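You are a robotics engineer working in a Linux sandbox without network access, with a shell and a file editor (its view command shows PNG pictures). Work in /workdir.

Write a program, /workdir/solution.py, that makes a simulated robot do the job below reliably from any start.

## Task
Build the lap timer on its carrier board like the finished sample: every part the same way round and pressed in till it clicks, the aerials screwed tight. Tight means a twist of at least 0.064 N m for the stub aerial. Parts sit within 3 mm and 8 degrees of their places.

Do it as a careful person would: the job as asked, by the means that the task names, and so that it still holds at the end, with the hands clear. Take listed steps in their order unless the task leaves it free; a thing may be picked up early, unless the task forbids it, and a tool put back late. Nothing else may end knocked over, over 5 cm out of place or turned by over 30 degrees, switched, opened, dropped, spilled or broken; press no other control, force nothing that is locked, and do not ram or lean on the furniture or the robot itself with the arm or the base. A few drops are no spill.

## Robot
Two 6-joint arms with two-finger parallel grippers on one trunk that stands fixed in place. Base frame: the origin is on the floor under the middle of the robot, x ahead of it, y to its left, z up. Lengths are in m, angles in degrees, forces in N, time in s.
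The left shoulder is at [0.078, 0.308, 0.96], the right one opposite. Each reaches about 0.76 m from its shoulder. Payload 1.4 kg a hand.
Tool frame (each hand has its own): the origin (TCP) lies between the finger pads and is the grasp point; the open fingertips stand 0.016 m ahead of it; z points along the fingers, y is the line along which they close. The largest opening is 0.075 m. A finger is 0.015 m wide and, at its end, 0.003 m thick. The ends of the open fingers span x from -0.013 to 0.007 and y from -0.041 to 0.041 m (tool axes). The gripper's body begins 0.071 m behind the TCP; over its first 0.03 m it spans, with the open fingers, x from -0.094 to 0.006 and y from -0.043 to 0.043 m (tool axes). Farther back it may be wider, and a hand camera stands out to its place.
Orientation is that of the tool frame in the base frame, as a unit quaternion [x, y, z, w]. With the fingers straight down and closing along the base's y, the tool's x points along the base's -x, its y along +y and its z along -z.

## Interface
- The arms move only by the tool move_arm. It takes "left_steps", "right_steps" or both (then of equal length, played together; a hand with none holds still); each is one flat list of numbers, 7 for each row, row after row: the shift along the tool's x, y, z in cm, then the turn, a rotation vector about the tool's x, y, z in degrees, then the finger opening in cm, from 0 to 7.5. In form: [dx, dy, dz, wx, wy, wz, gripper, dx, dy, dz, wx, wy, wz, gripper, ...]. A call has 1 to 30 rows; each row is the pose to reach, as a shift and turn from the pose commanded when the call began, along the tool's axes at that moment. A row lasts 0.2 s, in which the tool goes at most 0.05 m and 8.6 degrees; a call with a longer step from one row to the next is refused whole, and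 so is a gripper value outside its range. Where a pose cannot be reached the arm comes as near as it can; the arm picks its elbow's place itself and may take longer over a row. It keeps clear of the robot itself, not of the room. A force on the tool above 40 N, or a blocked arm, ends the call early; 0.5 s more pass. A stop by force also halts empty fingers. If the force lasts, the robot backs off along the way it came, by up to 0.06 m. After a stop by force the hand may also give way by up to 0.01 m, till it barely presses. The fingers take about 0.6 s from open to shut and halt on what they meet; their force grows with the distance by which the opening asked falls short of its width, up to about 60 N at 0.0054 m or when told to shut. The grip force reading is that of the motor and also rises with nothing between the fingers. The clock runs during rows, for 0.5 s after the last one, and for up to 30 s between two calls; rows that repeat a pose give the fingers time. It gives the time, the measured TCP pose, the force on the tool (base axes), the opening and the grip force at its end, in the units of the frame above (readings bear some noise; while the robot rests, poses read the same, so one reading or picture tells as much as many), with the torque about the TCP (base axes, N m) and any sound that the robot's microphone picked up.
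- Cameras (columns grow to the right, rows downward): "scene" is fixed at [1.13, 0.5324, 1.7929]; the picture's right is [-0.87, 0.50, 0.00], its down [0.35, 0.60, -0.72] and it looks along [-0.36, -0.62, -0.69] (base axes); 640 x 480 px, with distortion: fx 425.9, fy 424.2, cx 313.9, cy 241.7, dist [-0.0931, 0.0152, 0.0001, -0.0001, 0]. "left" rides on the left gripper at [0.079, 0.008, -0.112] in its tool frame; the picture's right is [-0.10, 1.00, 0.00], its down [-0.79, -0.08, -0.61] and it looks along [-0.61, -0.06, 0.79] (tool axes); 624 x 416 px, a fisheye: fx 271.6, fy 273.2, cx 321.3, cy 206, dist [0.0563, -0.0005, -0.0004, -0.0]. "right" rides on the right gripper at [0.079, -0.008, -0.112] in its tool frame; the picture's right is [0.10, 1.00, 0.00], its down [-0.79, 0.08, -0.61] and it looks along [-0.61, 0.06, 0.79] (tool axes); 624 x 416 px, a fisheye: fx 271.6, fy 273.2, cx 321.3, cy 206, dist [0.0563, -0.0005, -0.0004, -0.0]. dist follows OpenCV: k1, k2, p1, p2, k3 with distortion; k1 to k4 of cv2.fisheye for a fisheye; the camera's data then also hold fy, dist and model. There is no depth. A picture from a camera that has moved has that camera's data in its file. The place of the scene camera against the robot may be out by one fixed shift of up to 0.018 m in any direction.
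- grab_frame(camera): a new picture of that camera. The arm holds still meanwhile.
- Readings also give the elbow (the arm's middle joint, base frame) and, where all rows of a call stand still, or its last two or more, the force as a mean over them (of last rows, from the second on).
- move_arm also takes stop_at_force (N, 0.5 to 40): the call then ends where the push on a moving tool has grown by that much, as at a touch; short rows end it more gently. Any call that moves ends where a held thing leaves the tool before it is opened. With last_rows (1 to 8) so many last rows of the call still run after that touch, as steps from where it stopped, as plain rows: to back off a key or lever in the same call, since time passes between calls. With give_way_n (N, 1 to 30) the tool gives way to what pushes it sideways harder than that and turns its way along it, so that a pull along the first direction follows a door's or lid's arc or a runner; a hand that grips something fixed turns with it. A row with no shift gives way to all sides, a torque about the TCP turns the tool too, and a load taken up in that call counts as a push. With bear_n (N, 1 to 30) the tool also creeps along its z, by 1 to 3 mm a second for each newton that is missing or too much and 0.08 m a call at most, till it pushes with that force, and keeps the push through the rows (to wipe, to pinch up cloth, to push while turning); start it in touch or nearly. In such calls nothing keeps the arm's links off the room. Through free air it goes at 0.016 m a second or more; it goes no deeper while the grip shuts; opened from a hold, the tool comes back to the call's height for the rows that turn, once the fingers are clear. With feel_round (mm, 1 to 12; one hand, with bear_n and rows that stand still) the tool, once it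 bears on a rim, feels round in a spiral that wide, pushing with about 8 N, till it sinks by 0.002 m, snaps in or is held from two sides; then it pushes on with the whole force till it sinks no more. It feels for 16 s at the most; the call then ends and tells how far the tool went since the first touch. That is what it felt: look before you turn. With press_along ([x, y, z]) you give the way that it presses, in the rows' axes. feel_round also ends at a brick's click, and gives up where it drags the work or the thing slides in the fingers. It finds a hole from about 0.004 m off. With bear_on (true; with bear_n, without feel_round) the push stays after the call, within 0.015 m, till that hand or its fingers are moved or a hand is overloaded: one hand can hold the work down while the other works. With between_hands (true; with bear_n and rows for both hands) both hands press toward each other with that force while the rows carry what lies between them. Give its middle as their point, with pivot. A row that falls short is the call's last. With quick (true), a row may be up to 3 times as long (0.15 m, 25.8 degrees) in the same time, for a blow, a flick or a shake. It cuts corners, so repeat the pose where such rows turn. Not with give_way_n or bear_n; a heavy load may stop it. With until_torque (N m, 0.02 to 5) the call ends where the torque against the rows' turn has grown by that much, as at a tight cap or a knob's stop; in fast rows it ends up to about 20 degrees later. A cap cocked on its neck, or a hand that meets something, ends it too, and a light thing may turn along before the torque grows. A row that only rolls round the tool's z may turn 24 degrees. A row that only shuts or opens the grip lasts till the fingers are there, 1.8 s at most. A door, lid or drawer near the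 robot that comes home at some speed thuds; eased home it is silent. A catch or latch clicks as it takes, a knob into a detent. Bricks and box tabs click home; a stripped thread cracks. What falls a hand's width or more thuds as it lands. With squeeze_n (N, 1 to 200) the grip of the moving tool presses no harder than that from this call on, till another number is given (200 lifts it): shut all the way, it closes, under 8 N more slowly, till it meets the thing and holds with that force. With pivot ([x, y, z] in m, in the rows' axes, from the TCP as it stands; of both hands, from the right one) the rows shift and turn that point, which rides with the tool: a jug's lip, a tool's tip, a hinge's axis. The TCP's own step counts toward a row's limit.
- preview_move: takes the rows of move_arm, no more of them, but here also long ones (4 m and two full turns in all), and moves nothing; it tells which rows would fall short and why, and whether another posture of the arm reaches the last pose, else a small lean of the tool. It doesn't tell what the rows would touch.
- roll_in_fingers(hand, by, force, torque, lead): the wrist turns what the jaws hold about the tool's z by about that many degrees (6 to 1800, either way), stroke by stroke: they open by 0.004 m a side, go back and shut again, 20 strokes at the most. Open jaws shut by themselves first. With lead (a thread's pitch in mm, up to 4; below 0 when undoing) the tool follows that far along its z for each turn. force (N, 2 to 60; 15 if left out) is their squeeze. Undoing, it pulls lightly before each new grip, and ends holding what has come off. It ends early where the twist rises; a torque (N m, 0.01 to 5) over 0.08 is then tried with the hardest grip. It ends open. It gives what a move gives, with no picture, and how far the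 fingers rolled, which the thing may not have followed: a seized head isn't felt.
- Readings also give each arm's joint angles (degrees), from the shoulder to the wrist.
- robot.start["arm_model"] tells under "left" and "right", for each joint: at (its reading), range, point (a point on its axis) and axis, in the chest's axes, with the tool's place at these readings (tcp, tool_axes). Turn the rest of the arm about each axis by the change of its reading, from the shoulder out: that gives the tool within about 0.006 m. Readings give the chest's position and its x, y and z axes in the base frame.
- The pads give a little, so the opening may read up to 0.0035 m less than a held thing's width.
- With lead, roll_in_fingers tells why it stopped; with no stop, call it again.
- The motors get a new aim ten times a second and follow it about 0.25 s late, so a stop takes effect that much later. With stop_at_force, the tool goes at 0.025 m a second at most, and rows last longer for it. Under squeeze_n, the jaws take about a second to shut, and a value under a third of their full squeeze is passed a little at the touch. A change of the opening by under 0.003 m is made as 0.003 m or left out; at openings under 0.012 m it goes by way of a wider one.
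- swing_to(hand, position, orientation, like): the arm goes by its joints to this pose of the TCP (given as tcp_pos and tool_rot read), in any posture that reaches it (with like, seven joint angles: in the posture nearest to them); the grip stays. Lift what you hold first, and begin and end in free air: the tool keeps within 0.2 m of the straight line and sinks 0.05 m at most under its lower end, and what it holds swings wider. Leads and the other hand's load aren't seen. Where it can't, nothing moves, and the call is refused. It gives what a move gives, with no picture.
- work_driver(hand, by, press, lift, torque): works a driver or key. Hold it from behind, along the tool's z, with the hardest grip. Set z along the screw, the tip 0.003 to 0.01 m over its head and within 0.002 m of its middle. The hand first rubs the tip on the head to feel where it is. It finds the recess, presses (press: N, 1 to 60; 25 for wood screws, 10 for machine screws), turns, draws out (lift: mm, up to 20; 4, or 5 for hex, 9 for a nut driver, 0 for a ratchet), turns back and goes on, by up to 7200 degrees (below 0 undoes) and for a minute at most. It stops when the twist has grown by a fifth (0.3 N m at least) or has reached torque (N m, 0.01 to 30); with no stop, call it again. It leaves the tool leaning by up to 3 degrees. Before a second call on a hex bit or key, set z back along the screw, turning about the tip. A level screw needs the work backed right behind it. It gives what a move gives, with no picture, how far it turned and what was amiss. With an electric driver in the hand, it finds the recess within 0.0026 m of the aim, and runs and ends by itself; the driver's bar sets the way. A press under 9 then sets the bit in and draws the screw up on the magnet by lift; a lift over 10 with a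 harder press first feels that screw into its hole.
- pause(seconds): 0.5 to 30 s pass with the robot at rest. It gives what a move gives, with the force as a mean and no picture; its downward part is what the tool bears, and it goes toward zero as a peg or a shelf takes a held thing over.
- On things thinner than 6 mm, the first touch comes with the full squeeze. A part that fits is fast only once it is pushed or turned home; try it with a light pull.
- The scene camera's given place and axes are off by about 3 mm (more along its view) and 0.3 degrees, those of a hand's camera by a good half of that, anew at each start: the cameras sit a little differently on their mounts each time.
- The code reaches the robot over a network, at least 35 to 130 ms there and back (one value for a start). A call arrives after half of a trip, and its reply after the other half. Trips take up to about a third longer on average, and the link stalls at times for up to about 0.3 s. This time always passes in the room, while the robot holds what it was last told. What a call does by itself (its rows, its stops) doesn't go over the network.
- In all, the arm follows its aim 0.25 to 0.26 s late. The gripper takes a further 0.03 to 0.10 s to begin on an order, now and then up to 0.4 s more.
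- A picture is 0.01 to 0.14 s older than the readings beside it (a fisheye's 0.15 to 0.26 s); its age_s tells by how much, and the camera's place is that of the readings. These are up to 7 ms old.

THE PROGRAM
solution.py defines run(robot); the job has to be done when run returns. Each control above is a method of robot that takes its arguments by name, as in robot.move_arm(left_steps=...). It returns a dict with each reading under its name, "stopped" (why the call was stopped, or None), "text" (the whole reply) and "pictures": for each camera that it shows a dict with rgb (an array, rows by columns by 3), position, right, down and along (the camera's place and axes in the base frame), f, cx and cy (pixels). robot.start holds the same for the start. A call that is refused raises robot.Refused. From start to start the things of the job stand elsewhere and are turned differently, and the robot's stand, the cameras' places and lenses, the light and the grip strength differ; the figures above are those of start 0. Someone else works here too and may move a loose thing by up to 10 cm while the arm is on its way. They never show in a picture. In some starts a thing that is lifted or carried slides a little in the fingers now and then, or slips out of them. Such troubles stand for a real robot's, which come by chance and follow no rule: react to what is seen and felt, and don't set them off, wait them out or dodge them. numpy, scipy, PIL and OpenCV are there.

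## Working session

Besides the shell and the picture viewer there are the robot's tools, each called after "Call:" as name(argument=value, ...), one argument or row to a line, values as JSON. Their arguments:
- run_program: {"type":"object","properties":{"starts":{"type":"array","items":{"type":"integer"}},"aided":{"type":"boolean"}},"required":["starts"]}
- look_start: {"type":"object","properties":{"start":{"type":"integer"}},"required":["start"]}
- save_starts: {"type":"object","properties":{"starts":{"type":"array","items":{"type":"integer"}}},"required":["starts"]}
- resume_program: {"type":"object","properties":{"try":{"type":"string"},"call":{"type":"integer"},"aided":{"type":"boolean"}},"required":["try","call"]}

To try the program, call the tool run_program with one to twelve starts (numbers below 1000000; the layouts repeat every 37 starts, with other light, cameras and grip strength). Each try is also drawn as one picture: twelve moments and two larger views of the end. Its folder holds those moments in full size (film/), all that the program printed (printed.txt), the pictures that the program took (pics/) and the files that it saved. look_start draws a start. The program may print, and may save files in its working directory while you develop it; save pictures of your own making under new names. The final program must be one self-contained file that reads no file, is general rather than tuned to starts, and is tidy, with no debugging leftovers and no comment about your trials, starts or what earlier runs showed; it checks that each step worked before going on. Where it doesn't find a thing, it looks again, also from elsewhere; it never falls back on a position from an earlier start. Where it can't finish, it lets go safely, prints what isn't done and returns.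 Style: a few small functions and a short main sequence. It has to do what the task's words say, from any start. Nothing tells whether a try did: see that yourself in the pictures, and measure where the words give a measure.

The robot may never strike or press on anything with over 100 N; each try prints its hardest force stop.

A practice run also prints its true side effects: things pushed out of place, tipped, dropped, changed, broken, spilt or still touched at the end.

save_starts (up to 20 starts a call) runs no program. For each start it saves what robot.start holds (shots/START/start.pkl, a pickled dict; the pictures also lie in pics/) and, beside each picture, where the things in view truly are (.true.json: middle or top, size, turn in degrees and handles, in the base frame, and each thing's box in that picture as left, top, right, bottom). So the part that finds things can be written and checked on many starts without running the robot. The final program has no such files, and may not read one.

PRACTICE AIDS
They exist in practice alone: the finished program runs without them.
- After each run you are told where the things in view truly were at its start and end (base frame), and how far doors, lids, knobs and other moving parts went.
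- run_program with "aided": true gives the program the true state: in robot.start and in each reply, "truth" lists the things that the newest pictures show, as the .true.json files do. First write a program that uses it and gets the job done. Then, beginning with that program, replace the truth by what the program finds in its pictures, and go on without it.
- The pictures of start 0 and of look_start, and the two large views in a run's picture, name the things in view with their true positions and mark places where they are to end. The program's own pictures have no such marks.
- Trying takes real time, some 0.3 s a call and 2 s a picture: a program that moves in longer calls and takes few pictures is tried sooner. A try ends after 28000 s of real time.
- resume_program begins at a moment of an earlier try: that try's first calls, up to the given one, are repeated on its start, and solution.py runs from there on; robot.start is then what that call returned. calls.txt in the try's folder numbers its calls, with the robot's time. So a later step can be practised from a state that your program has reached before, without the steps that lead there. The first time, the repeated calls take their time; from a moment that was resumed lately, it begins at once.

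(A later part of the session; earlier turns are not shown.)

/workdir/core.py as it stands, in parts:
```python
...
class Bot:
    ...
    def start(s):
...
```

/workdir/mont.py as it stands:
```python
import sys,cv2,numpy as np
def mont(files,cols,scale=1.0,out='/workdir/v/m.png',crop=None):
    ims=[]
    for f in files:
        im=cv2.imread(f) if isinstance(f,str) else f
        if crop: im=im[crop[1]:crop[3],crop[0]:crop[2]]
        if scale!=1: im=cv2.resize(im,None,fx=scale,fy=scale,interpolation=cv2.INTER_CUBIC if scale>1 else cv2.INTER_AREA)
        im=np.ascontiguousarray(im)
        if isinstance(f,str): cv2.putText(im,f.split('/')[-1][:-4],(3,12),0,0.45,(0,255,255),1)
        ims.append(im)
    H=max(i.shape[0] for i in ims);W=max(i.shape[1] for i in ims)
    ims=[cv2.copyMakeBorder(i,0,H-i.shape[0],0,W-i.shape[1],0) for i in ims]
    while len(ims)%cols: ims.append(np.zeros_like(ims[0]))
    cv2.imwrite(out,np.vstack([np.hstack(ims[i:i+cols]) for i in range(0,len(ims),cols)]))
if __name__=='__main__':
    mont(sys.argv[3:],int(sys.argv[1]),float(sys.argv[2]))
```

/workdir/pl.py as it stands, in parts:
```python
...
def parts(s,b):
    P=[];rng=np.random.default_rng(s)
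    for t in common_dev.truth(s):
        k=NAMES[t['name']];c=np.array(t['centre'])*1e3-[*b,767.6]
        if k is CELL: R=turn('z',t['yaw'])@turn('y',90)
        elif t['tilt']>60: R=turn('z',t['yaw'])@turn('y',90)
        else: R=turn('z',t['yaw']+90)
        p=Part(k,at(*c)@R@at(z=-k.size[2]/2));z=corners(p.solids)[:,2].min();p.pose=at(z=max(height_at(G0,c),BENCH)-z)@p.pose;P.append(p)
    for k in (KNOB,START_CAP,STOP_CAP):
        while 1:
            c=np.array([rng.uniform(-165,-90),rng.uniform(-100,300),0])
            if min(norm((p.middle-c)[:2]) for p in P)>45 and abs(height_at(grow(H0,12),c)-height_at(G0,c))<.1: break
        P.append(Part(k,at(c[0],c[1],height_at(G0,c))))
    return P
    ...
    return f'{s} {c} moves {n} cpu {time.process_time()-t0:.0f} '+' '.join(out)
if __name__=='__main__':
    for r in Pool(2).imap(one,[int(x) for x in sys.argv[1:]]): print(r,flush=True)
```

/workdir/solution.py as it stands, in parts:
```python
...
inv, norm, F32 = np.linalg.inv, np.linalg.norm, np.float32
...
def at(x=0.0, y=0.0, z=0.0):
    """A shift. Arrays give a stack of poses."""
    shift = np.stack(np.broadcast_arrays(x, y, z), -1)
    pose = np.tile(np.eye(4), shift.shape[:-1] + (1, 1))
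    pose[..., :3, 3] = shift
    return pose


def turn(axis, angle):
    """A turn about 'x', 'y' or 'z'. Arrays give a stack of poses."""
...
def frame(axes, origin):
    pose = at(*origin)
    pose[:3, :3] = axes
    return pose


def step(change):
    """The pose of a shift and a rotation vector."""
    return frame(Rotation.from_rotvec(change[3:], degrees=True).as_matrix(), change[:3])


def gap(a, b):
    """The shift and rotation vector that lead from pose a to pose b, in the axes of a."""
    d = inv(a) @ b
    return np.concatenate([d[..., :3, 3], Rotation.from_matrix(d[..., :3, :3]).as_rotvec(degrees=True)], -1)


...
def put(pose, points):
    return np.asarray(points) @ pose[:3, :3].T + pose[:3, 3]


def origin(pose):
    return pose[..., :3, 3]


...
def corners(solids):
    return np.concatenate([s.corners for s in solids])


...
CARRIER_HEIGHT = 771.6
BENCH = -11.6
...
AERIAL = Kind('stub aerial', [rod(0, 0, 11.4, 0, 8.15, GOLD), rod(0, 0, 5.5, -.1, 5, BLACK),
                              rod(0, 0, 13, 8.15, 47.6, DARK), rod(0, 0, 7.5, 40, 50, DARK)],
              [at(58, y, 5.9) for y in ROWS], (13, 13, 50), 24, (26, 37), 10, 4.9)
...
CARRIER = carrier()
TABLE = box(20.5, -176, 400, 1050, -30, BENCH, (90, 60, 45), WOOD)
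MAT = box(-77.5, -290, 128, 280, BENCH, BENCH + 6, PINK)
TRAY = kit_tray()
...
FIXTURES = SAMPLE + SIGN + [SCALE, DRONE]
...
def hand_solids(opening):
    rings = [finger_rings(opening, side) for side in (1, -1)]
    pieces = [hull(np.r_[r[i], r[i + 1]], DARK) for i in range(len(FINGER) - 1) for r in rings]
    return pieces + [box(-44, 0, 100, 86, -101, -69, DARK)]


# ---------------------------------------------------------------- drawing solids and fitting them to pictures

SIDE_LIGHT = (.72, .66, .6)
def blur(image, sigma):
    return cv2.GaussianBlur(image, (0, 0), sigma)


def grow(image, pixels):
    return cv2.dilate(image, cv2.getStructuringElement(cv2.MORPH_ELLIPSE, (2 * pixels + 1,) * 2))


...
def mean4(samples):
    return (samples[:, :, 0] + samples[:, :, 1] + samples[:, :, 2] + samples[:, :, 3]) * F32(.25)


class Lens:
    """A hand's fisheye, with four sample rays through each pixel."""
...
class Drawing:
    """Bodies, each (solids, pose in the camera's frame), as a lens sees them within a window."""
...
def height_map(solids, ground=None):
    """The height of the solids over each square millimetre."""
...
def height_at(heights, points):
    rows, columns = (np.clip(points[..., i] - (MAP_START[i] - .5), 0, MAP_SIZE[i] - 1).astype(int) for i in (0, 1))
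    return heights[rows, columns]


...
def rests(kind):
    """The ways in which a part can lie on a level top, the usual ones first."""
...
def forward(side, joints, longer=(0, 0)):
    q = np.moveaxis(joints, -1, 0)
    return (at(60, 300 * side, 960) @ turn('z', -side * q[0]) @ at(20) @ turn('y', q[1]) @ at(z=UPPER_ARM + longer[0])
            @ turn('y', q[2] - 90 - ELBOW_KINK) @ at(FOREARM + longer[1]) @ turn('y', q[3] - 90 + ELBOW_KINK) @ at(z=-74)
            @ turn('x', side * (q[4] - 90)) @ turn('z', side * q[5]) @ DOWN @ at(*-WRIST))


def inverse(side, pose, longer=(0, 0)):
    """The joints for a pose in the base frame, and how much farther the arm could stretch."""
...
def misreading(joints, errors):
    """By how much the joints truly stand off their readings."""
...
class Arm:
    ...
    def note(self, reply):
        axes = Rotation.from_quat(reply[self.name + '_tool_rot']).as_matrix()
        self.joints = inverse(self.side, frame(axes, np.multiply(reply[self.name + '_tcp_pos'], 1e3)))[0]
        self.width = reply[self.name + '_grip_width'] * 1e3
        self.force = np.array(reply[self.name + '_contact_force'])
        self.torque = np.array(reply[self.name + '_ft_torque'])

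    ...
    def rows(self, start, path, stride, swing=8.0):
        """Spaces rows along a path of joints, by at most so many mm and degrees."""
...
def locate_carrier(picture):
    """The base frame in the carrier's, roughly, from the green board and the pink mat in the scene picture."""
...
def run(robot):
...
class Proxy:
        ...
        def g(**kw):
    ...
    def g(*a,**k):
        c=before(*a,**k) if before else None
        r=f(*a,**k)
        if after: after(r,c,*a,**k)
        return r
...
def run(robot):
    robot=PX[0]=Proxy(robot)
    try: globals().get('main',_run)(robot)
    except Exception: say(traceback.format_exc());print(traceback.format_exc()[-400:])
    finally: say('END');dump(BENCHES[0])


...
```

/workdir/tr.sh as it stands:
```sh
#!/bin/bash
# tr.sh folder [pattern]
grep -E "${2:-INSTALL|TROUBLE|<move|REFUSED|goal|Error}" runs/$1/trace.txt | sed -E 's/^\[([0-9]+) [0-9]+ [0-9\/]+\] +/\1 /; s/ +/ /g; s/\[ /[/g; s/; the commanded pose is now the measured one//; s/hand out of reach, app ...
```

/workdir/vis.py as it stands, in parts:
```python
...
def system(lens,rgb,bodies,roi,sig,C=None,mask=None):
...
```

```bash
cd /workdir && export OMP_NUM_THREADS=1 OPENBLAS_NUM_THREADS=1 && cat > fake.py <<'E'
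"""fake.py START [slip] : runs solution.py on a crude kinematic stand-in, to catch logic errors"""
import sys,os,importlib.util,time
import pl
from dl import *
class Fake:
    class Refused(Exception): pass
    def __init__(s,st,trouble=0):
        s.start=common_dev.start(st);c=-origin(locate_carrier(s.start['pictures']['scene']))[:2];c=np.round(c/50)*50
        s.base=at(*-c,-CARRIER_HEIGHT);s.parts=pl.parts(st,c);s.rng=np.random.default_rng(st);s.t=0;s.trouble=trouble;s.A={};s.seated=set()
        for n,side in(('left',1),('right',-1)):
            p=frame(Rotation.from_quat(s.start[n+'_tool_rot']).as_matrix(),np.multiply(s.start[n+'_tcp_pos'],1e3))
            s.A[n]=dict(side=side,cmd=p,pose=p,w=75,held=None,lens=Lens(s.start['pictures'][n]))
        s.G=height_map([TABLE,MAT,TRAY[0]]);s.H=height_map(CARRIER,s.G)
    def true(s,a,pose=None):
        q=inverse(a['side'],a['pose'] if pose is None else pose)[0];return s.base@forward(a['side'],q+misreading(q,np.zeros(17)))
    def reply(s,**k):
        r=dict(time=s.t,stopped=None,text='');r.update(k)
        for n,a in s.A.items():
            r.update({n+'_tcp_pos':(origin(a['pose'])/1e3).round(4).tolist(),n+'_tool_rot':Rotation.from_matrix(a['pose'][:3,:3]).as_quat().round(3).tolist(),n+'_grip_width':a['w']/1e3,n+'_contact_force':[0,0,0],n+'_ft_torque':[0,0,0]})
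        return r
    def drop(s,p):
        m=p.middle+np.r_[s.rng.normal(0,6,2),0];R=rests(p.kind);R=R[0] if s.rng.random()<.6 else R[s.rng.integers(len(R))]
        p.pose=at(m[0],m[1],max(BENCH,height_at(s.H,m)))@turn('z',s.rng.uniform(0,360))@R;print('FAKE dropped',p.kind.name,p.middle)
    def move_arm(s,**k):
        n='left' if 'left_steps' in k else 'right';a=s.A[n];rows=np.reshape(k[n+'_steps'],(-1,7));c0=a['cmd'];heard=''
        assert len(rows)<=30
        for r in rows:
            c=c0@step(np.r_[r[:3]*10,r[3:6]]);g=gap(a['cmd'],c)
            if norm(g[:3])>50 or norm(g[3:])>8.6: raise s.Refused('step %s'%g)
            a['cmd']=c;p=a['held'];s.t+=.2
            if p is None: a['pose']=c;continue
            new=s.true(a,c)@a['rel'];seat=min(p.kind.seats,key=lambda t:norm(origin(t)-origin(p.pose)));near=norm((origin(seat)-origin(p.pose))[:2])<8
            if p in s.seated:
                if p.kind is AERIAL and norm(origin(new)-origin(seat))<5: a['pose']=c;p.pose=new
                continue
            depth=origin(seat)[2]+p.kind.rim-origin(new)[2] if near else height_at(s.G,p.middle)-put(new,corners(p.kind.solids))[:,2].min()
            if depth<=0: a['pose']=c;p.pose=new;a['touch']=False
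            elif not a.get('touch'): a['pose']=at(z=depth)@c if depth<8 else a['pose'];p.pose=s.true(a)@a['rel'];a['touch']=True
            if near and depth>(15 if p.kind is AERIAL else 50) and norm((origin(seat)-origin(p.pose))[:2])<1.3:
                tw=min((seat@turn('z',i*360/p.kind.symmetry) for i in range(p.kind.symmetry)),key=lambda t:norm(gap(t,p.pose)[3:]))
                if norm(gap(tw,p.pose)[3:])<9: a['pose']=at(z=-p.kind.rim)@a['pose'];p.pose=tw;a['rel']=inv(s.true(a))@tw;s.seated.add(p);heard='snap'
            if s.trouble and depth<-15 and s.rng.random()<s.trouble: s.drop(p);a['held']=None;a['w']=0;return s.reply(stopped='the thing left the hand')
        o=rows[-1,6]*10;s.t+=.5
        if o>0:
            a['w']=o
            if a['held'] and a['held'] not in s.seated:
                p=a['held'];h=corners(p.solids)[:,2].min()-height_at(s.G,p.middle)
                if h>3: s.drop(p)
            a['held']=None
        elif a['w']>0 and a['held'] is None:
            T=s.true(a);a['w']=0
            for p in s.parts:
                line=put(T,[(x,y,z) for y in np.arange(-38,38,.25) for x,z in((0,14),(0,8),(-4,14),(4,14))]);inside=np.any([(line@x.normals.T<=x.offsets).all(1) for x in p.solids],0)
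                if inside.any():
                    ys=np.repeat(np.arange(-38,38,.25),4)[inside]
                    if abs(ys.mean())<9:
                        if p not in s.seated: p.pose=T@at(y=-(ys.max()+ys.min())/2)@inv(T)@p.pose
                        a.update(w=np.ptp(ys)-1.2,held=p,rel=inv(T)@p.pose,touch=True);break
        if s.trouble and s.rng.random()<s.trouble and len(rows)>8:
            P=[p for p in s.parts if p not in s.seated and all(x['held'] is not p for x in s.A.values())]
            if P:
                p=P[s.rng.integers(len(P))];m=p.middle+np.r_[s.rng.uniform(-70,70,2),0]
                if abs(height_at(grow(s.H,25),m)-height_at(s.G,p.middle))<.1 and m[0]>-165 and m[0]<0 and min(norm(q.middle-m) for q in s.parts)>40: p.pose=at(*m-p.middle)@p.pose;print('FAKE moved',p.kind.name)
        return s.reply(heard=heard)
    def swing_to(s,hand,position,orientation,like):
        a=s.A[hand];a['cmd']=a['pose']=frame(Rotation.from_quat(orientation).as_matrix(),np.multiply(position,1e3));return s.reply()
    def grab_frame(s,camera):
        a=s.A[camera];m=at(78.9,7.7*a['side'],-112.3)@turn('z',90+5.6*a['side'])@turn('x',-37.75);T=s.true(a);eye=inv(T@m)
        D=Drawing(a['lens'],[([TABLE,MAT,*TRAY,*CARRIER,*FIXTURES],eye),(hand_solids(a['w']+1.2*(a['held'] is not None)),inv(m))]+[(p.solids,eye) for p in s.parts],np.s_[0:416,0:624])
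        up=D.normals[:,2:].clip(0,1);C=D.colours*(SIDE_LIGHT+up*np.subtract(1,SIDE_LIGHT));C[0]=90
        rgb=(blur(mean4(C.astype(F32)[D.face]),.7)+s.rng.normal(0,2,(416,624,3))).clip(0,255).astype(np.uint8);c=a['pose']@m
        return s.reply(pictures={camera:dict(s.start['pictures'][camera],rgb=rgb,position=origin(c)/1e3,right=c[:3,0],down=c[:3,1],along=c[:3,2])})
if __name__=='__main__':
    st=int(sys.argv[1]);f=Fake(st,float(sys.argv[2]) if len(sys.argv)>2 else 0);d=f'/workdir/runs/fake{st}';os.makedirs(d,exist_ok=True);os.system(f'cp /workdir/solution.py {d}/');os.chdir(d);sys.path.insert(0,d)
    import solution;solution.run(f);print('FAKE',st,'seated',len(f.seated),'sim time',round(f.t),'cpu',round(time.process_time()),[p.kind.name for p in f.parts if p not in f.seated][:6])
E
sed -i 's/-\[\*b,767.6\]/-[*b,771.6]/' pl.py; (time python fake.py 1) 2>&1 | tail -8 & (python fake.py 3 2>&1 | tail -8); wait; ./tr.sh fake1 "INSTALL|TROUBLE|Error|goal|STROKE|File" | head; ./tr.sh fake3 "INSTALL|TROUBLE|Error|goal|File|push" | head -20
```

```text
FAKE 3 seated 3 sim time 202 cpu 55 ['video receiver', 'video receiver', 'video receiver', 'video receiver', 'processor', 'logger']
FAKE 1 seated 1 sim time 242 cpu 58 ['video receiver', 'video receiver', 'video receiver', 'video receiver', 'processor', 'logger']

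real	0m58.775s
user	0m57.502s
sys	0m0.478s
40 INSTALL stub aerial [58. 27. 5.9]
51 goal stage [-90.3 67.5 -5.2] p-6 y30 l0 slack 36
65 goal SEAT [58. 27. 5.9] p64 y15 l-0 slack 34
70 STROKE -115.0
40 INSTALL menu knob [-50. -93. 8.]
49 goal SEAT [-50. -93. 8.] p0 y45 l0 slack 17
56 push True [-0.1 0. -8. ]
59 INSTALL green key cap [-50. -61. 4.8]
68 goal SEAT [-50. -61. 4.8] p0 y60 l-0 slack 29
75 push True [-0.1 0. -3.7]
78 INSTALL red key cap [-50. -32. 4.8]
87 goal SEAT [-50. -32. 4.8] p0 y75 l0 slack 17
94 push True [0. 0. -3.7]
97 INSTALL buzzer [58. -54. 0.]
107 goal SEAT [58. -54. 0.] p35 y45 l0 slack 18
114 push False [0. -0. -0.]
118 push False [-0. -0. -0.]
126 push False [0. 0. -0.]
132 push False [0. -0. -0.]
136 push False [0. -0. -0.1]
140 push False [0. 0. -0.]
150 push False [0. 0. 0.]
156 push False [0. 0. -0.]
156 TROUBLE the buzzer did not click in
```

Call:
run_program(
  starts=[1,2,21,34,0,7,3,4,10],
  aided=true,
)

```text
start 1: the program ran to its end; ended at 339 s after 169 calls; force stops 0; side effects: none; picture: runs/023_start1/film.png
truly, at the start (base frame, m): video receiver module middle [0.341, -0.212, 0.768], turned 67.0 degrees; video receiver module middle [0.335, -0.372, 0.768], turned 178.0 degrees; video receiver module middle [0.397, -0.014, 0.768], turned -16.0 degrees; video receiver module middle [0.339, -0.061, 0.768], turned -163.0 degrees; green processor module middle [0.569, -0.153, 0.768], turned -119.0 degrees; purple logger module middle [0.372, -0.115, 0.767], turned 3.0 degrees; blue display module middle [0.347, -0.318, 0.769], turned -20.0 degrees; red power module middle [0.403, -0.52, 0.768], turned -88.0 degrees; round buzzer middle [0.424, -0.473, 0.769], turned 167.0 degrees; yellow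 fuse middle [0.516, -0.161, 0.766], turned 84.0 degrees; round cell middle [0.45, 0.236, 0.781], turned -17.0 degrees; round cell middle [0.37, 0.106, 0.769], turned 55.0 degrees; stub aerial middle [0.455, 0.307, 0.776], turned -117.0 degrees; stub aerial middle [0.336, 0.254, 0.766], turned -58.0 degrees; stub aerial middle [0.382, 0.038, 0.766], turned 104.0 degrees; stub aerial middle [0.382, -0.068, 0.766], turned -38.0 degrees
truly, at the end (base frame, m): video receiver module middle [0.341, -0.212, 0.768], turned 67.0 degrees; video receiver module middle [0.335, -0.372, 0.768], turned 178.0 degrees; video receiver module middle [0.397, -0.014, 0.768], turned -16.0 degrees; video receiver module middle [0.339, -0.061, 0.768], turned -163.0 degrees; green processor module middle [0.569, -0.153, 0.768], turned -119.0 degrees; purple logger module middle [0.372, -0.115, 0.767], turned 3.0 degrees; blue display module middle [0.347, -0.318, 0.769], turned -20.0 degrees; red power module middle [0.403, -0.52, 0.768], turned -88.0 degrees; round buzzer middle [0.424, -0.473, 0.769], turned 167.0 degrees; yellow fuse middle [0.516, -0.161, 0.766], turned 84.0 degrees; round cell middle [0.45, 0.236, 0.781], turned -17.0 degrees; round cell middle [0.37, 0.106, 0.769], turned 55.0 degrees; stub aerial middle [0.455, 0.307, 0.776], turned -117.0 degrees; stub aerial middle [0.336, 0.254, 0.766], turned -58.0 degrees; stub aerial middle [0.558, 0.028, 0.802], turned -43.0 degrees; stub aerial middle [0.382, -0.068, 0.766], turned -38.0 degrees

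start 2: the program ran to its end; ended at 318 s after 172 calls; force stops 0; side effects: none; picture: runs/023_start2/film.png
truly, at the start (base frame, m): video receiver module middle [0.507, -0.205, 0.768], turned 145.0 degrees; video receiver module middle [0.288, -0.39, 0.768], turned -102.0 degrees; video receiver module middle [0.292, -0.294, 0.768], turned 169.0 degrees; video receiver module middle [0.341, -0.064, 0.768], turned 101.0 degrees; green processor module middle [0.367, -0.479, 0.774], turned -89.0 degrees; purple logger module middle [0.376, -0.332, 0.773], turned -115.0 degrees; blue display module middle [0.352, -0.256, 0.773], turned 35.0 degrees; red power module middle [0.293, -0.466, 0.768], turned 99.0 degrees; round buzzer middle [0.311, -0.537, 0.769], turned -158.0 degrees; yellow fuse middle [0.351, -0.523, 0.766], turned -32.0 degrees; round cell middle [0.435, 0.185, 0.781], turned -90.0 degrees; round cell middle [0.399, 0.264, 0.779], turned 168.0 degrees; stub aerial middle [0.326, 0.087, 0.772], turned -166.0 degrees; stub aerial middle [0.432, 0.124, 0.776], turned -140.0 degrees; stub aerial middle [0.297, 0.153, 0.766], turned 91.0 degrees; stub aerial middle [0.468, 0.229, 0.776], turned -109.0 degrees
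truly, at the end (base frame, m): video receiver module middle [0.507, -0.205, 0.768], turned 145.0 degrees; video receiver module middle [0.288, -0.39, 0.768], turned -102.0 degrees; video receiver module middle [0.292, -0.294, 0.768], turned 169.0 degrees; video receiver module middle [0.341, -0.064, 0.768], turned 101.0 degrees; green processor module middle [0.367, -0.479, 0.774], turned -89.0 degrees; purple logger module middle [0.376, -0.332, 0.773], turned -115.0 degrees; blue display module middle [0.352, -0.256, 0.773], turned 35.0 degrees; red power module middle [0.293, -0.466, 0.768], turned 99.0 degrees; round buzzer middle [0.311, -0.537, 0.769], turned -158.0 degrees; yellow fuse middle [0.351, -0.523, 0.766], turned -32.0 degrees; round cell middle [0.435, 0.185, 0.781], turned -90.0 degrees; round cell middle [0.399, 0.264, 0.779], turned 168.0 degrees; stub aerial middle [0.509, -0.025, 0.801], turned 90.0 degrees; stub aerial middle [0.432, 0.124, 0.777], turned -140.0 degrees; stub aerial middle [0.297, 0.153, 0.766], turned 91.0 degrees; stub aerial middle [0.468, 0.229, 0.777], turned -109.0 degrees

start 21: the program ran to its end; ended at 309 s after 160 calls; force stops 0; side effects: none; picture: runs/023_start21/film.png
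truly, at the start (base frame, m): video receiver module middle [0.58, -0.154, 0.768], turned -146.0 degrees; video receiver module middle [0.388, -0.325, 0.768], turned -173.0 degrees; video receiver module middle [0.439, -0.105, 0.768], turned 49.0 degrees; video receiver module middle [0.421, -0.036, 0.768], turned 48.0 degrees; green processor module middle [0.425, -0.217, 0.774], turned -112.0 degrees; purple logger module middle [0.42, -0.411, 0.773], turned -48.0 degrees; blue display module middle [0.513, -0.347, 0.773], turned -91.0 degrees; red power module middle [0.473, -0.4, 0.774], turned -86.0 degrees; round buzzer middle [0.491, -0.231, 0.775], turned -61.0 degrees; yellow fuse middle [0.429, -0.485, 0.766], turned 84.0 degrees; round cell middle [0.545, 0.303, 0.78], turned 77.0 degrees; round cell middle [0.409, 0.056, 0.769], turned -57.0 degrees; stub aerial middle [0.468, 0.176, 0.776], turned -89.0 degrees; stub aerial middle [0.505, 0.267, 0.777], turned -144.0 degrees; stub aerial middle [0.44, 0.189, 0.776], turned -67.0 degrees; stub aerial middle [0.418, 0.247, 0.776], turned -51.0 degrees
truly, at the end (base frame, m): video receiver module middle [0.58, -0.154, 0.768], turned -146.0 degrees; video receiver module middle [0.388, -0.325, 0.768], turned -173.0 degrees; video receiver module middle [0.439, -0.105, 0.768], turned 49.0 degrees; video receiver module middle [0.421, -0.036, 0.768], turned 48.0 degrees; green processor module middle [0.425, -0.217, 0.774], turned -112.0 degrees; purple logger module middle [0.42, -0.411, 0.773], turned -48.0 degrees; blue display module middle [0.513, -0.347, 0.773], turned -91.0 degrees; red power module middle [0.473, -0.4, 0.774], turned -86.0 degrees; round buzzer middle [0.491, -0.231, 0.775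], turned -61.0 degrees; yellow fuse middle [0.429, -0.485, 0.766], turned 84.0 degrees; round cell middle [0.545, 0.303, 0.78], turned 77.0 degrees; round cell middle [0.409, 0.056, 0.769], turned -57.0 degrees; stub aerial middle [0.468, 0.176, 0.777], turned -89.0 degrees; stub aerial middle [0.505, 0.267, 0.776], turned -143.0 degrees; stub aerial middle [0.44, 0.189, 0.776], turned -67.0 degrees; stub aerial middle [0.607, 0.029, 0.801], turned -95.0 degrees

start 34: the program ran to its end; ended at 405 s after 220 calls; force stops 0; side effects: none; picture: runs/023_start34/film.png
truly, at the start (base frame, m): video receiver module middle [0.505, -0.231, 0.774], turned -45.0 degrees; video receiver module middle [0.46, -0.157, 0.768], turned -153.0 degrees; video receiver module middle [0.459, -0.502, 0.768], turned -59.0 degrees; video receiver module middle [0.494, -0.329, 0.774], turned -93.0 degrees; green processor module middle [0.585, -0.222, 0.774], turned 161.0 degrees; purple logger module middle [0.466, -0.108, 0.767], turned -74.0 degrees; blue display module middle [0.563, -0.397, 0.773], turned -91.0 degrees; red power module middle [0.515, -0.512, 0.768], turned 104.0 degrees; round buzzer middle [0.497, -0.287, 0.775], turned -146.0 degrees; yellow fuse middle [0.456, -0.347, 0.771], turned -140.0 degrees; round cell middle [0.585, 0.185, 0.781], turned -90.0 degrees; round cell middle [0.517, 0.237, 0.78], turned -52.0 degrees; stub aerial middle [0.584, 0.241, 0.776], turned -56.0 degrees; stub aerial middle [0.663, 0.163, 0.776], turned -34.0 degrees; stub aerial middle [0.574, 0.119, 0.776], turned -81.0 degrees; stub aerial middle [0.477, -0.049, 0.766], turned 75.0 degrees
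truly, at the end (base frame, m): video receiver module middle [0.505, -0.231, 0.774], turned -45.0 degrees; video receiver module middle [0.46, -0.157, 0.768], turned -153.0 degrees; video receiver module middle [0.459, -0.502, 0.768], turned -59.0 degrees; video receiver module middle [0.494, -0.329, 0.774], turned -93.0 degrees; green processor module middle [0.585, -0.222, 0.774], turned 162.0 degrees; purple logger module middle [0.466, -0.108, 0.767], turned -74.0 degrees; blue display module middle [0.563, -0.397, 0.773], turned -91.0 degrees; red power module middle [0.515, -0.512, 0.768], turned 104.0 degrees; yellow fuse middle [0.455, -0.348, 0.77], turned -143.0 degrees; round cell middle [0.585, 0.185, 0.781], turned -90.0 degrees; round cell middle [0.517, 0.237, 0.78], turned -52.0 degrees; stub aerial middle [0.584, 0.241, 0.776], turned -56.0 degrees; stub aerial middle [0.663, 0.163, 0.776], turned -34.0 degrees; stub aerial middle [0.574, 0.119, 0.776], turned -81.0 degrees; stub aerial middle [0.659, -0.023, 0.801], turned -36.0 degrees; red key cap middle [0.458, 0.012, 0.765], turned 95.0 degrees

start 0: the program ran to its end; ended at 418 s after 240 calls; force stops 0; side effects: none; picture: runs/023_start0/film.png
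truly, at the start (base frame, m): video receiver module middle [0.507, -0.145, 0.771], turned 28.0 degrees; video receiver module middle [0.426, 0.006, 0.768], turned -177.0 degrees; video receiver module middle [0.583, -0.153, 0.768], turned 126.0 degrees; video receiver module middle [0.465, -0.397, 0.774], turned 52.0 degrees; green processor module middle [0.55, -0.213, 0.768], turned -11.0 degrees; purple logger module middle [0.461, -0.184, 0.773], turned -2.0 degrees; blue display module middle [0.434, -0.229, 0.773], turned -92.0 degrees; red power module middle [0.416, -0.044, 0.768], turned -1.0 degrees; round buzzer middle [0.464, -0.509, 0.769], turned 47.0 degrees; yellow fuse middle [0.45, -0.455, 0.766], turned 82.0 degrees; round cell middle [0.521, 0.313, 0.779], turned 47.0 degrees; round cell middle [0.46, 0.175, 0.779], turned -179.0 degrees; stub aerial middle [0.588, 0.158, 0.776], turned 50.0 degrees; stub aerial middle [0.381, 0.19, 0.766], turned -131.0 degrees; stub aerial middle [0.521, 0.12, 0.766], turned -91.0 degrees; stub aerial middle [0.438, 0.123, 0.766], turned -144.0 degrees
truly, at the end (base frame, m): video receiver module middle [0.507, -0.145, 0.771], turned 29.0 degrees; video receiver module middle [0.426, 0.006, 0.768], turned -177.0 degrees; video receiver module middle [0.583, -0.153, 0.768], turned 126.0 degrees; video receiver module middle [0.465, -0.395, 0.774], turned 52.0 degrees; green processor module middle [0.435, -0.095, 0.775], turned -64.0 degrees; purple logger module middle [0.437, -0.094, 0.789], turned -92.0 degrees; blue display module middle [0.436, -0.099, 0.767], turned -83.0 degrees; red power module middle [0.541, -0.093, 0.779], turned -91.0 degrees; yellow fuse middle [0.45, -0.455, 0.766], turned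 82.0 degrees; round cell middle [0.521, 0.313, 0.779], turned 47.0 degrees; round cell middle [0.46, 0.175, 0.779], turned -179.0 degrees; stub aerial middle [0.588, 0.158, 0.776], turned 50.0 degrees; stub aerial middle [0.381, 0.19, 0.766], turned -131.0 degrees; stub aerial middle [0.521, 0.12, 0.766], turned -91.0 degrees; stub aerial middle [0.438, 0.123, 0.766], turned -144.0 degrees; red key cap middle [0.447, 0.063, 0.765], turned 76.0 degrees

start 7: the program ran to its end; ended at 540 s after 312 calls; force stops 0; side effects: none; picture: runs/023_start7/film.png
truly, at the start (base frame, m): video receiver module middle [0.465, -0.043, 0.768], turned 30.0 degrees; video receiver module middle [0.436, -0.217, 0.768], turned 35.0 degrees; video receiver module middle [0.459, -0.095, 0.768], turned -64.0 degrees; video receiver module middle [0.633, -0.115, 0.768], turned 168.0 degrees; green processor module middle [0.557, -0.236, 0.774], turned -94.0 degrees; purple logger module middle [0.488, 0.053, 0.767], turned -180.0 degrees; blue display module middle [0.502, -0.415, 0.767], turned 79.0 degrees; red power module middle [0.437, -0.268, 0.768], turned -1.0 degrees; round buzzer middle [0.439, -0.327, 0.769], turned 166.0 degrees; yellow fuse middle [0.487, -0.224, 0.772], turned 56.0 degrees; round cell middle [0.553, 0.208, 0.779], turned -161.0 degrees; round cell middle [0.59, 0.367, 0.779], turned 122.0 degrees; stub aerial middle [0.436, 0.35, 0.766], turned 137.0 degrees; stub aerial middle [0.438, 0.204, 0.766], turned -78.0 degrees; stub aerial middle [0.565, 0.277, 0.776], turned -20.0 degrees; stub aerial middle [0.486, 0.318, 0.776], turned -98.0 degrees
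truly, at the end (base frame, m): video receiver module middle [0.465, -0.043, 0.768], turned 30.0 degrees; video receiver module middle [0.436, -0.217, 0.768], turned 35.0 degrees; video receiver module middle [0.459, -0.095, 0.768], turned -64.0 degrees; video receiver module middle [0.633, -0.115, 0.768], turned 168.0 degrees; green processor module middle [0.572, 0.053, 0.779], turned -90.0 degrees; purple logger module middle [0.572, 0.053, 0.787], turned -89.0 degrees; blue display module middle [0.5, -0.01, 0.767], turned -91.0 degrees; red power module middle [0.594, -0.044, 0.78], turned -90.0 degrees; round buzzer middle [0.439, -0.327, 0.769], turned 166.0 degrees; yellow fuse middle [0.488, -0.225, 0.772], turned 56.0 degrees; round cell middle [0.553, 0.208, 0.779], turned -161.0 degrees; round cell middle [0.59, 0.367, 0.779], turned 122.0 degrees; stub aerial middle [0.436, 0.35, 0.766], turned 137.0 degrees; stub aerial middle [0.438, 0.204, 0.766], turned -78.0 degrees; stub aerial middle [0.565, 0.277, 0.776], turned -20.0 degrees; stub aerial middle [0.486, 0.318, 0.776], turned -98.0 degrees

start 3: the program ran to its end; ended at 519 s after 307 calls; force stops 0; side effects: none; picture: runs/023_start3/film.png
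truly, at the start (base frame, m): video receiver module middle [0.415, -0.304, 0.774], turned 77.0 degrees; video receiver module middle [0.481, -0.082, 0.774], turned -109.0 degrees; video receiver module middle [0.528, -0.06, 0.768], turned -31.0 degrees; video receiver module middle [0.367, 0.216, 0.768], turned 17.0 degrees; green processor module middle [0.408, -0.446, 0.768], turned -134.0 degrees; purple logger module middle [0.577, -0.06, 0.767], turned -16.0 degrees; blue display module middle [0.376, -0.036, 0.767], turned -93.0 degrees; red power module middle [0.36, -0.184, 0.773], turned 105.0 degrees; round buzzer middle [0.413, -0.363, 0.769], turned -140.0 degrees; yellow fuse middle [0.387, -0.131, 0.772], turned -152.0 degrees; round cell middle [0.517, 0.263, 0.779], turned 44.0 degrees; round cell middle [0.501, 0.408, 0.779], turned 177.0 degrees; stub aerial middle [0.416, 0.288, 0.776], turned 154.0 degrees; stub aerial middle [0.424, 0.344, 0.778], turned 129.0 degrees; stub aerial middle [0.465, 0.336, 0.776], turned -168.0 degrees; stub aerial middle [0.376, 0.1, 0.766], turned 156.0 degrees
truly, at the end (base frame, m): video receiver module middle [0.415, -0.304, 0.774], turned 77.0 degrees; video receiver module middle [0.481, -0.082, 0.774], turned -109.0 degrees; video receiver module middle [0.528, -0.06, 0.768], turned -31.0 degrees; video receiver module middle [0.367, 0.216, 0.768], turned 17.0 degrees; green processor module middle [0.408, -0.446, 0.768], turned -134.0 degrees; purple logger module middle [0.577, -0.06, 0.767], turned -16.0 degrees; blue display module middle [0.376, -0.036, 0.767], turned -93.0 degrees; red power module middle [0.36, -0.184, 0.773], turned 105.0 degrees; round buzzer middle [0.391, 0.078, 0.769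], turned 121.0 degrees; yellow fuse middle [0.387, -0.131, 0.772], turned -152.0 degrees; round cell middle [0.517, 0.263, 0.779], turned 44.0 degrees; round cell middle [0.501, 0.408, 0.779], turned 177.0 degrees; stub aerial middle [0.416, 0.288, 0.776], turned 154.0 degrees; stub aerial middle [0.424, 0.344, 0.778], turned 129.0 degrees; stub aerial middle [0.465, 0.336, 0.776], turned -168.0 degrees; stub aerial middle [0.378, 0.104, 0.767], turned 67.0 degrees

start 4: the program ran to its end; ended at 534 s after 316 calls; force stops 0; side effects: none; picture: runs/023_start4/film.png
truly, at the start (base frame, m): video receiver module middle [0.342, -0.181, 0.768], turned 44.0 degrees; video receiver module middle [0.474, -0.172, 0.774], turned -88.0 degrees; video receiver module middle [0.36, 0.044, 0.768], turned -45.0 degrees; video receiver module middle [0.367, -0.441, 0.768], turned -90.0 degrees; green processor module middle [0.374, -0.026, 0.768], turned -55.0 degrees; purple logger module middle [0.42, -0.277, 0.773], turned 107.0 degrees; blue display module middle [0.544, -0.104, 0.767], turned 129.0 degrees; red power module middle [0.426, -0.181, 0.774], turned -122.0 degrees; round buzzer middle [0.337, -0.255, 0.769], turned -132.0 degrees; yellow fuse middle [0.486, -0.093, 0.772], turned -106.0 degrees; round cell middle [0.38, 0.127, 0.769], turned 75.0 degrees; round cell middle [0.479, 0.366, 0.779], turned 168.0 degrees; stub aerial middle [0.343, 0.152, 0.766], turned -69.0 degrees; stub aerial middle [0.545, 0.192, 0.766], turned -91.0 degrees; stub aerial middle [0.432, 0.309, 0.778], turned 2.0 degrees; stub aerial middle [0.474, 0.228, 0.777], turned -54.0 degrees
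truly, at the end (base frame, m): video receiver module middle [0.342, -0.181, 0.768], turned 44.0 degrees; video receiver module middle [0.474, -0.173, 0.774], turned -88.0 degrees; video receiver module middle [0.36, 0.044, 0.768], turned -45.0 degrees; video receiver module middle [0.367, -0.441, 0.768], turned -90.0 degrees; green processor module middle [0.37, -0.02, 0.768], turned -62.0 degrees; purple logger module middle [0.468, -0.329, 0.773], turned 65.0 degrees; blue display module middle [0.544, -0.104, 0.767], turned 129.0 degrees; red power module middle [0.427, -0.182, 0.774], turned -122.0 degrees; round buzzer middle [0.559, -0.004, 0.78], turned -1.0 degrees; yellow fuse middle [0.488, -0.095, 0.772], turned -106.0 degrees; round cell middle [0.38, 0.127, 0.769], turned 75.0 degrees; round cell middle [0.479, 0.366, 0.779], turned 168.0 degrees; stub aerial middle [0.343, 0.152, 0.766], turned -69.0 degrees; stub aerial middle [0.545, 0.192, 0.766], turned -91.0 degrees; stub aerial middle [0.432, 0.309, 0.778], turned 2.0 degrees; stub aerial middle [0.472, 0.228, 0.777], turned -44.0 degrees

start 10: the program ran to its end; ended at 335 s after 189 calls; force stops 0; side effects: none; picture: runs/023_start10/film.png
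truly, at the start (base frame, m): video receiver module middle [0.49, -0.184, 0.774], turned -95.0 degrees; video receiver module middle [0.437, -0.24, 0.768], turned -76.0 degrees; video receiver module middle [0.662, -0.144, 0.768], turned -48.0 degrees; video receiver module middle [0.464, -0.094, 0.768], turned -99.0 degrees; green processor module middle [0.572, -0.197, 0.774], turned -12.0 degrees; purple logger module middle [0.496, -0.029, 0.767], turned -104.0 degrees; blue display module middle [0.565, -0.344, 0.773], turned -91.0 degrees; red power module middle [0.518, -0.487, 0.768], turned -68.0 degrees; round buzzer middle [0.434, -0.321, 0.769], turned -119.0 degrees; yellow fuse middle [0.492, -0.296, 0.772], turned -72.0 degrees; round cell middle [0.621, 0.308, 0.779], turned 98.0 degrees; round cell middle [0.535, 0.318, 0.779], turned 38.0 degrees; stub aerial middle [0.631, 0.21, 0.776], turned 15.0 degrees; stub aerial middle [0.505, 0.074, 0.766], turned -59.0 degrees; stub aerial middle [0.443, 0.301, 0.766], turned -92.0 degrees; stub aerial middle [0.47, 0.059, 0.766], turned -101.0 degrees
truly, at the end (base frame, m): video receiver module middle [0.49, -0.184, 0.774], turned -95.0 degrees; video receiver module middle [0.437, -0.24, 0.768], turned -76.0 degrees; video receiver module middle [0.662, -0.144, 0.768], turned -48.0 degrees; video receiver module middle [0.464, -0.094, 0.768], turned -99.0 degrees; green processor module middle [0.572, -0.197, 0.774], turned -12.0 degrees; purple logger module middle [0.496, -0.029, 0.767], turned -104.0 degrees; blue display module middle [0.566, -0.344, 0.773], turned -91.0 degrees; red power module middle [0.518, -0.487, 0.768], turned -68.0 degrees; round buzzer middle [0.431, -0.039,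 0.768], turned 26.0 degrees; yellow fuse middle [0.492, -0.296, 0.772], turned -72.0 degrees; round cell middle [0.621, 0.308, 0.779], turned 98.0 degrees; round cell middle [0.535, 0.318, 0.779], turned 38.0 degrees; stub aerial middle [0.631, 0.21, 0.776], turned 15.0 degrees; stub aerial middle [0.505, 0.074, 0.766], turned -59.0 degrees; stub aerial middle [0.443, 0.301, 0.766], turned -92.0 degrees; stub aerial middle [0.47, 0.059, 0.766], turned -101.0 degrees
```

```bash
cd /workdir && ./tr.sh 023_start1 "TROUBLE|<move|REFUSED|goal|STROKE|TURN| T \(|CARRIER" 175 | head -34; echo; ./tr.sh 023_start1 " AT" 60 | cut -d F -f1 | tr '\n' ' '
```

```text
51 goal stage [-90.3 67.5 -5.2] p-7 y29 l-0 slack 35
65 goal SEAT [58. 27. 5.9] p46 y30 l0 slack 16
72 T ([0.56, 0.028, 0.807], -167.0, 8)
72 STROKE -120.0
74 TURN 0 120.0 '' lag [-0.1 -0.1 4. -0.8 0.2 -0.1] F [-8.4 1.9 2.8] Mz 0.149 w12.0
76 T ([0.559, 0.025, 0.804], 73.0, 7) carrier [0.3 0.1 0.1 -0.4 -0.3 0.1]
83 TURN 1 240.0 '' lag [-0.8 -0.5 2.4 -0.6 0.6 -0.2] F [-12.1 2.3 5.7] Mz 0.177 w12.2
85 T ([0.559, 0.027, 0.804], -45.0, 0) carrier [1. 0.7 0.3 -0.6 -0.5 0.1]
92 TURN 2 360.0 '' lag [-0.6 -0.3 1.5 -0.9 0.7 -0.3] F [9.5 -2.7 3.7] Mz -0.036 w12.2
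94 T ([0.559, 0.027, 0.803], -165.0, 0) carrier [0.1 0.4 -0.1 -0.4 -0.3 0.1]
101 TURN 3 480.0 '' lag [-0.7 -0.6 2.2 -0.6 0.6 -0.4] F [-10.5 1.2 4. ] Mz 0.195 w12.2
103 T ([0.559, 0.027, 0.803], 76.0, 0) carrier [0.1 0.4 -0.2 -0.4 -0.3 0.2]
110 TURN 4 600.0 '' lag [-0.1 0. 2.3 -0.6 0.5 -0.3] F [-9. 2.5 3.7] Mz 0.137 w12.2
112 T ([0.559, 0.027, 0.803], -43.0, 0) carrier [0.1 0.5 -0.2 -0.4 -0.3 0.2]
119 TURN 5 720.0 '' lag [-0.6 -0.2 1.7 -0.6 0.4 -0.1] F [3.2 -0.9 2. ] Mz -0.027 w12.3
121 T ([0.558, 0.028, 0.803], -164.0, 0) carrier [-0.4 0.1 0.6 -0.4 -0.3 0.4]
128 TURN 6 840.0 '' lag [0.2 -0.8 2.7 -0.9 0.3 -0.1] F [-10.6 3.8 4. ] Mz 0.160 w12.2
130 T ([0.558, 0.028, 0.803], 77.0, 0) carrier [-0.2 0.4 0.4 -0.5 -0.5 0.4]
137 TURN 7 960.0 '' lag [-0.2 -0.2 2.3 -0.7 0.2 -0.3] F [-8.3 1.3 4.8] Mz 0.107 w12.2
139 T ([0.558, 0.028, 0.802], -43.0, 0) carrier [-0.4 0.5 0.2 -0.4 -0.3 0.4]
146 TURN 8 1080.0 '' lag [0.4 1.1 2. -0.7 0.3 -0.1] F [9.8 -2.4 3.7] Mz -0.007 w12.2
148 T ([0.558, 0.028, 0.802], -162.0, 0) carrier [-0.3 0.5 0.6 -0.4 -0.3 0.4]
155 TURN 9 1200.0 '' lag [-0.6 -0.3 2.4 -0.8 0.1 -0.1] F [-9.4 0.9 2.8] Mz 0.134 w12.2
157 T ([0.558, 0.028, 0.802], 78.0, 0) carrier [-0.6 0.7 -0.2 -0.4 -0.3 0.4]
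164 TURN 10 1320.0 '' lag [-0.5 -0. 1.7 -0.7 0.3 -0.2] F [2.6 -1.9 4.4] Mz 0.084 w12.2
166 T ([0.558, 0.028, 0.802], -43.0, 0) carrier [0.3 1.3 0.2 -0.4 -0.4 0.5]

68 AT [-3.9 -1.5 10.7 -0.1 1.2 -0.9]  70 AT [3.7 1.8 5.9 0.2 -0.7 0.5]  72 AT [0.4 0.2 5.4 -0. -0.9 -0. ]  76 AT [-0.1 -2.5 2.9 -1.6 -0.6 0.7]  81 AT [0.9 0.4 2.1 0.1 -0.1 -0.2]  85 AT [0.2 0. 2. 1.1 -0.7 0.3]  90 AT [0.2 0.1 0.1 -0. 0.2 0.3]  94 AT [0.2 -0. 1.8 0.2 -0.8 -0.1]  99 AT [0.7 0.4 1.7 0. 0.2 -0.2]  103 AT [0.3 -0.1 1.5 0.4 -0.7 0.4]  108 AT [0.7 0.3 1.6 0. 0.3 0.2]  112 AT [0.2 -0.4 1.2 -0.1 -0.8 0.5]  117 AT [0.6 0.2 1.3 -0.1 0.2 -0.1]  121 AT [0.2 -0.2 1.2 -0.4 -0.6 0.1]  126 AT [-1.1 -0.3 -2.7 0.3 0.6 -0.3]  130 AT [0.3 -0.7 0.7 -0.9 -0.4 0.2]  135 AT [0.9 0.4 0.8 0.1 0.3 -0.1]  139 AT [0.1 -1.3 0.4 -1.3 -0.7 0.4]  144 AT [0.6 0.3 0.7 -0.1 0.2 -0. ]  148 AT [0.1 -0.9 0.3 -0.5 -0.7 0.4]  153 AT [1.1 0.5 0.3 0.1 -0.2 -0.1]  157 AT [0.2 -1.2 0. -0.9 -0.9 0.5]  162 AT [0.7 0.3 0.2 0.3 -0.2 -0.3]  166 AT [0.1 -1. -0.3 -0.1 -0.6 0. ]  167 AT [0. -1. -0.3 -0.2 -0.5 -0. ]  
```

```bash
cd /workdir && for s in 2 21 34; do echo == $s; ./tr.sh 023_start$s "TROUBLE|<move|REFUSED|goal|STROKE|CARRIER" 110; ./tr.sh 023_start$s "TURN| T \(" 200 | python -c "
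import sys,re
for l in sys.stdin:
    if 'TURN' in l: print(re.sub(r'^\d+ TURN \d+ |lag \[.*?\] ','',l.strip()),end=' | ')
    else: print(re.sub(r'^\d+ T ','',l.strip()).split('carrier')[0],l.strip().split(' ')[-1])
"; done
```

```text
== 2
50 goal stage [-102.5 -388.7 0.8] p-7 y-120 l0 slack 29
64 goal SEAT [58. 27. 5.9] p59 y75 l-0 slack 43
75 STROKE -120.0
([0.509, -0.025, 0.806], -31.0, 1) 1)
120.0 '' F [-4.8 -8.8 2.8] Mz 0.136 w11.5 | ([0.509, -0.025, 0.804], -151.0, 0)  -0.6]
240.0 '' F [6.2 8. 1.9] Mz -0.099 w11.9 | ([0.509, -0.025, 0.803], 90.0, 0)  -0.6]
360.0 '' F [0.8 -1.2 3. ] Mz 0.063 w11.9 | ([0.509, -0.025, 0.803], -30.0, 0)  -0.6]
480.0 '' F [-5.2 -11. 4.5] Mz 0.158 w11.5 | ([0.509, -0.025, 0.803], -149.0, 0)  -0.6]
600.0 '' F [6.2 8.6 3.7] Mz -0.089 w11.9 | ([0.509, -0.025, 0.803], 91.0, 0)  -0.7]
720.0 '' F [-4.8 -10. 4.4] Mz 0.197 w11.9 | ([0.509, -0.025, 0.803], -30.0, 0)  -0.7]
840.0 '' F [-5. -9.2 3.9] Mz 0.169 w11.9 | ([0.509, -0.025, 0.802], -150.0, 0)  -0.6]
960.0 '' F [-5.1 -9.6 3.7] Mz 0.170 w11.9 | ([0.509, -0.025, 0.802], 90.0, 0)  -0.6]
1080.0 '' F [-3. -7.3 3.1] Mz 0.117 w11.9 | ([0.509, -0.025, 0.802], -30.0, 0)  -0.6]
1200.0 '' F [6.9 7.9 1.1] Mz -0.043 w11.9 | ([0.509, -0.025, 0.802], -150.0, 0)  -0.7]
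1320.0 '' F [-7.1 -10.5 3. ] Mz 0.090 w11.9 | ([0.509, -0.025, 0.801], 90.0, 0)  -0.3]
== 21
49 goal SEAT [58. 27. 5.9] p59 y30 l-1 slack 12
54 STROKE -115.0
([0.609, 0.027, 0.806], -164.0, 2) 2)
115.0 '' F [-13.4 0.8 5.4] Mz 0.191 w12.1 | ([0.609, 0.027, 0.804], 81.0, 0)  -0.1]
230.0 '' F [-9.8 -0.5 3.6] Mz 0.188 w12.1 | ([0.609, 0.027, 0.803], -35.0, 0)  -0.1]
345.0 '' F [-9.4 -0.7 4.4] Mz 0.174 w12.2 | ([0.609, 0.027, 0.803], -149.0, 0)  -0.1]
460.0 '' F [-8.8 -0.2 3.4] Mz 0.080 w12.2 | ([0.609, 0.028, 0.803], 101.0, 0)  ]
575.0 '' F [-10.6 0.1 3.6] Mz 0.179 w12.2 | ([0.609, 0.028, 0.803], -12.0, 0)  0.1]
690.0 '' F [7.8 -3.3 3.9] Mz 0.035 w12.2 | ([0.608, 0.028, 0.803], -127.0, 0)  0.2]
805.0 '' F [-9.9 -0.5 3.9] Mz 0.190 w12.1 | ([0.608, 0.028, 0.802], 116.0, 0)  0.2]
920.0 '' F [-12. 0.3 4.5] Mz 0.198 w12.1 | ([0.608, 0.028, 0.802], 0.0, 0)  0.2]
1035.0 '' F [-9.5 0. 4.2] Mz 0.142 w12.1 | ([0.608, 0.028, 0.802], -114.0, 0)  0.2]
1150.0 '' F [-11.3 1.2 3.5] Mz 0.173 w12.2 | ([0.608, 0.028, 0.802], 136.0, 0)  0.3]
1265.0 '' F [-7.4 0.7 3.7] Mz 0.087 w12.1 | ([0.608, 0.029, 0.801], 22.0, 0)  0.5]
1380.0 '' F [-12.8 -0.9 5.1] Mz 0.223 w12.2 | ([0.607, 0.029, 0.801], -95.0, 0)  0.3]
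== 34
50 goal stage [-84.5 -364.3 0.8] p5 y-120 l0 slack 20
64 goal SEAT [58. 27. 5.9] p59 y60 l-1 slack 20
69 STROKE -80.0
([0.659, -0.024, 0.804], -134.0, 0) 0)
80.0 '' F [-9.3 -8.1 3.8] Mz 0.232 w11.8 | ([0.659, -0.024, 0.804], 145.0, 0)  -0.2]
160.0 '' F [-12.2 -8.5 4.5] Mz 0.224 w11.9 | ([0.659, -0.024, 0.804], 64.0, 0)  -0.2]
240.0 '' F [-7.3 -7. 3.3] Mz 0.225 w12.0 | ([0.659, -0.024, 0.803], -13.0, 0)  -0.1]
320.0 '' F [-10.3 -8.8 2.5] Mz 0.254 w12.2 | ([0.659, -0.024, 0.803], -93.0, 0)  -0.1]
400.0 '' F [-10.2 -8.3 2.7] Mz 0.207 w12.2 | ([0.659, -0.024, 0.803], -172.0, 0)  -0.2]
480.0 '' F [-7.5 -5.6 2.6] Mz 0.190 w12.2 | ([0.659, -0.024, 0.803], 112.0, 0)  -0.2]
560.0 '' F [-9. -7.3 2.9] Mz 0.211 w12.0 | ([0.659, -0.024, 0.803], 31.0, 0)  -0.1]
640.0 '' F [0.8 0.2 1. ] Mz 0.085 w12.2 | ([0.659, -0.024, 0.803], -47.0, 0)  -0.1]
720.0 '' F [-10.2 -8.8 2.5] Mz 0.213 w12.0 | ([0.659, -0.024, 0.803], -126.0, 0)  -0.2]
800.0 '' F [10.7 5.2 1.2] Mz -0.027 w12.0 | ([0.659, -0.024, 0.802], 154.0, 0)  -0.2]
880.0 '' F [-11.2 -8.3 3.7] Mz 0.260 w12.2 | ([0.659, -0.024, 0.802], 77.0, 0)  -0.2]
960.0 '' F [-8.3 -7.1 3.3] Mz 0.219 w12.2 | ([0.659, -0.024, 0.802], -3.0, 0)  -0.2]
1040.0 '' F [-8.9 -7.3 3.7] Mz 0.177 w12.2 | ([0.659, -0.024, 0.802], -83.0, 0)  -0.2]
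1120.0 '' F [-12.8 -10.8 3.6] Mz 0.251 w12.2 | ([0.659, -0.024, 0.802], -158.0, 0)  -0.1]
1200.0 '' F [-9.6 -8.8 3.4] Mz 0.211 w12.0 | ([0.659, -0.024, 0.802], 121.0, 0)  -0.2]
1280.0 '' F [-10.8 -8.6 3.5] Mz 0.169 w12.2 | ([0.659, -0.023, 0.801], 43.0, 0)  -0.1]
1360.0 '' F [10.8 8. 1.9] Mz -0.056 w11.8 | ([0.659, -0.023, 0.801], -36.0, 0)  -0.1]
```

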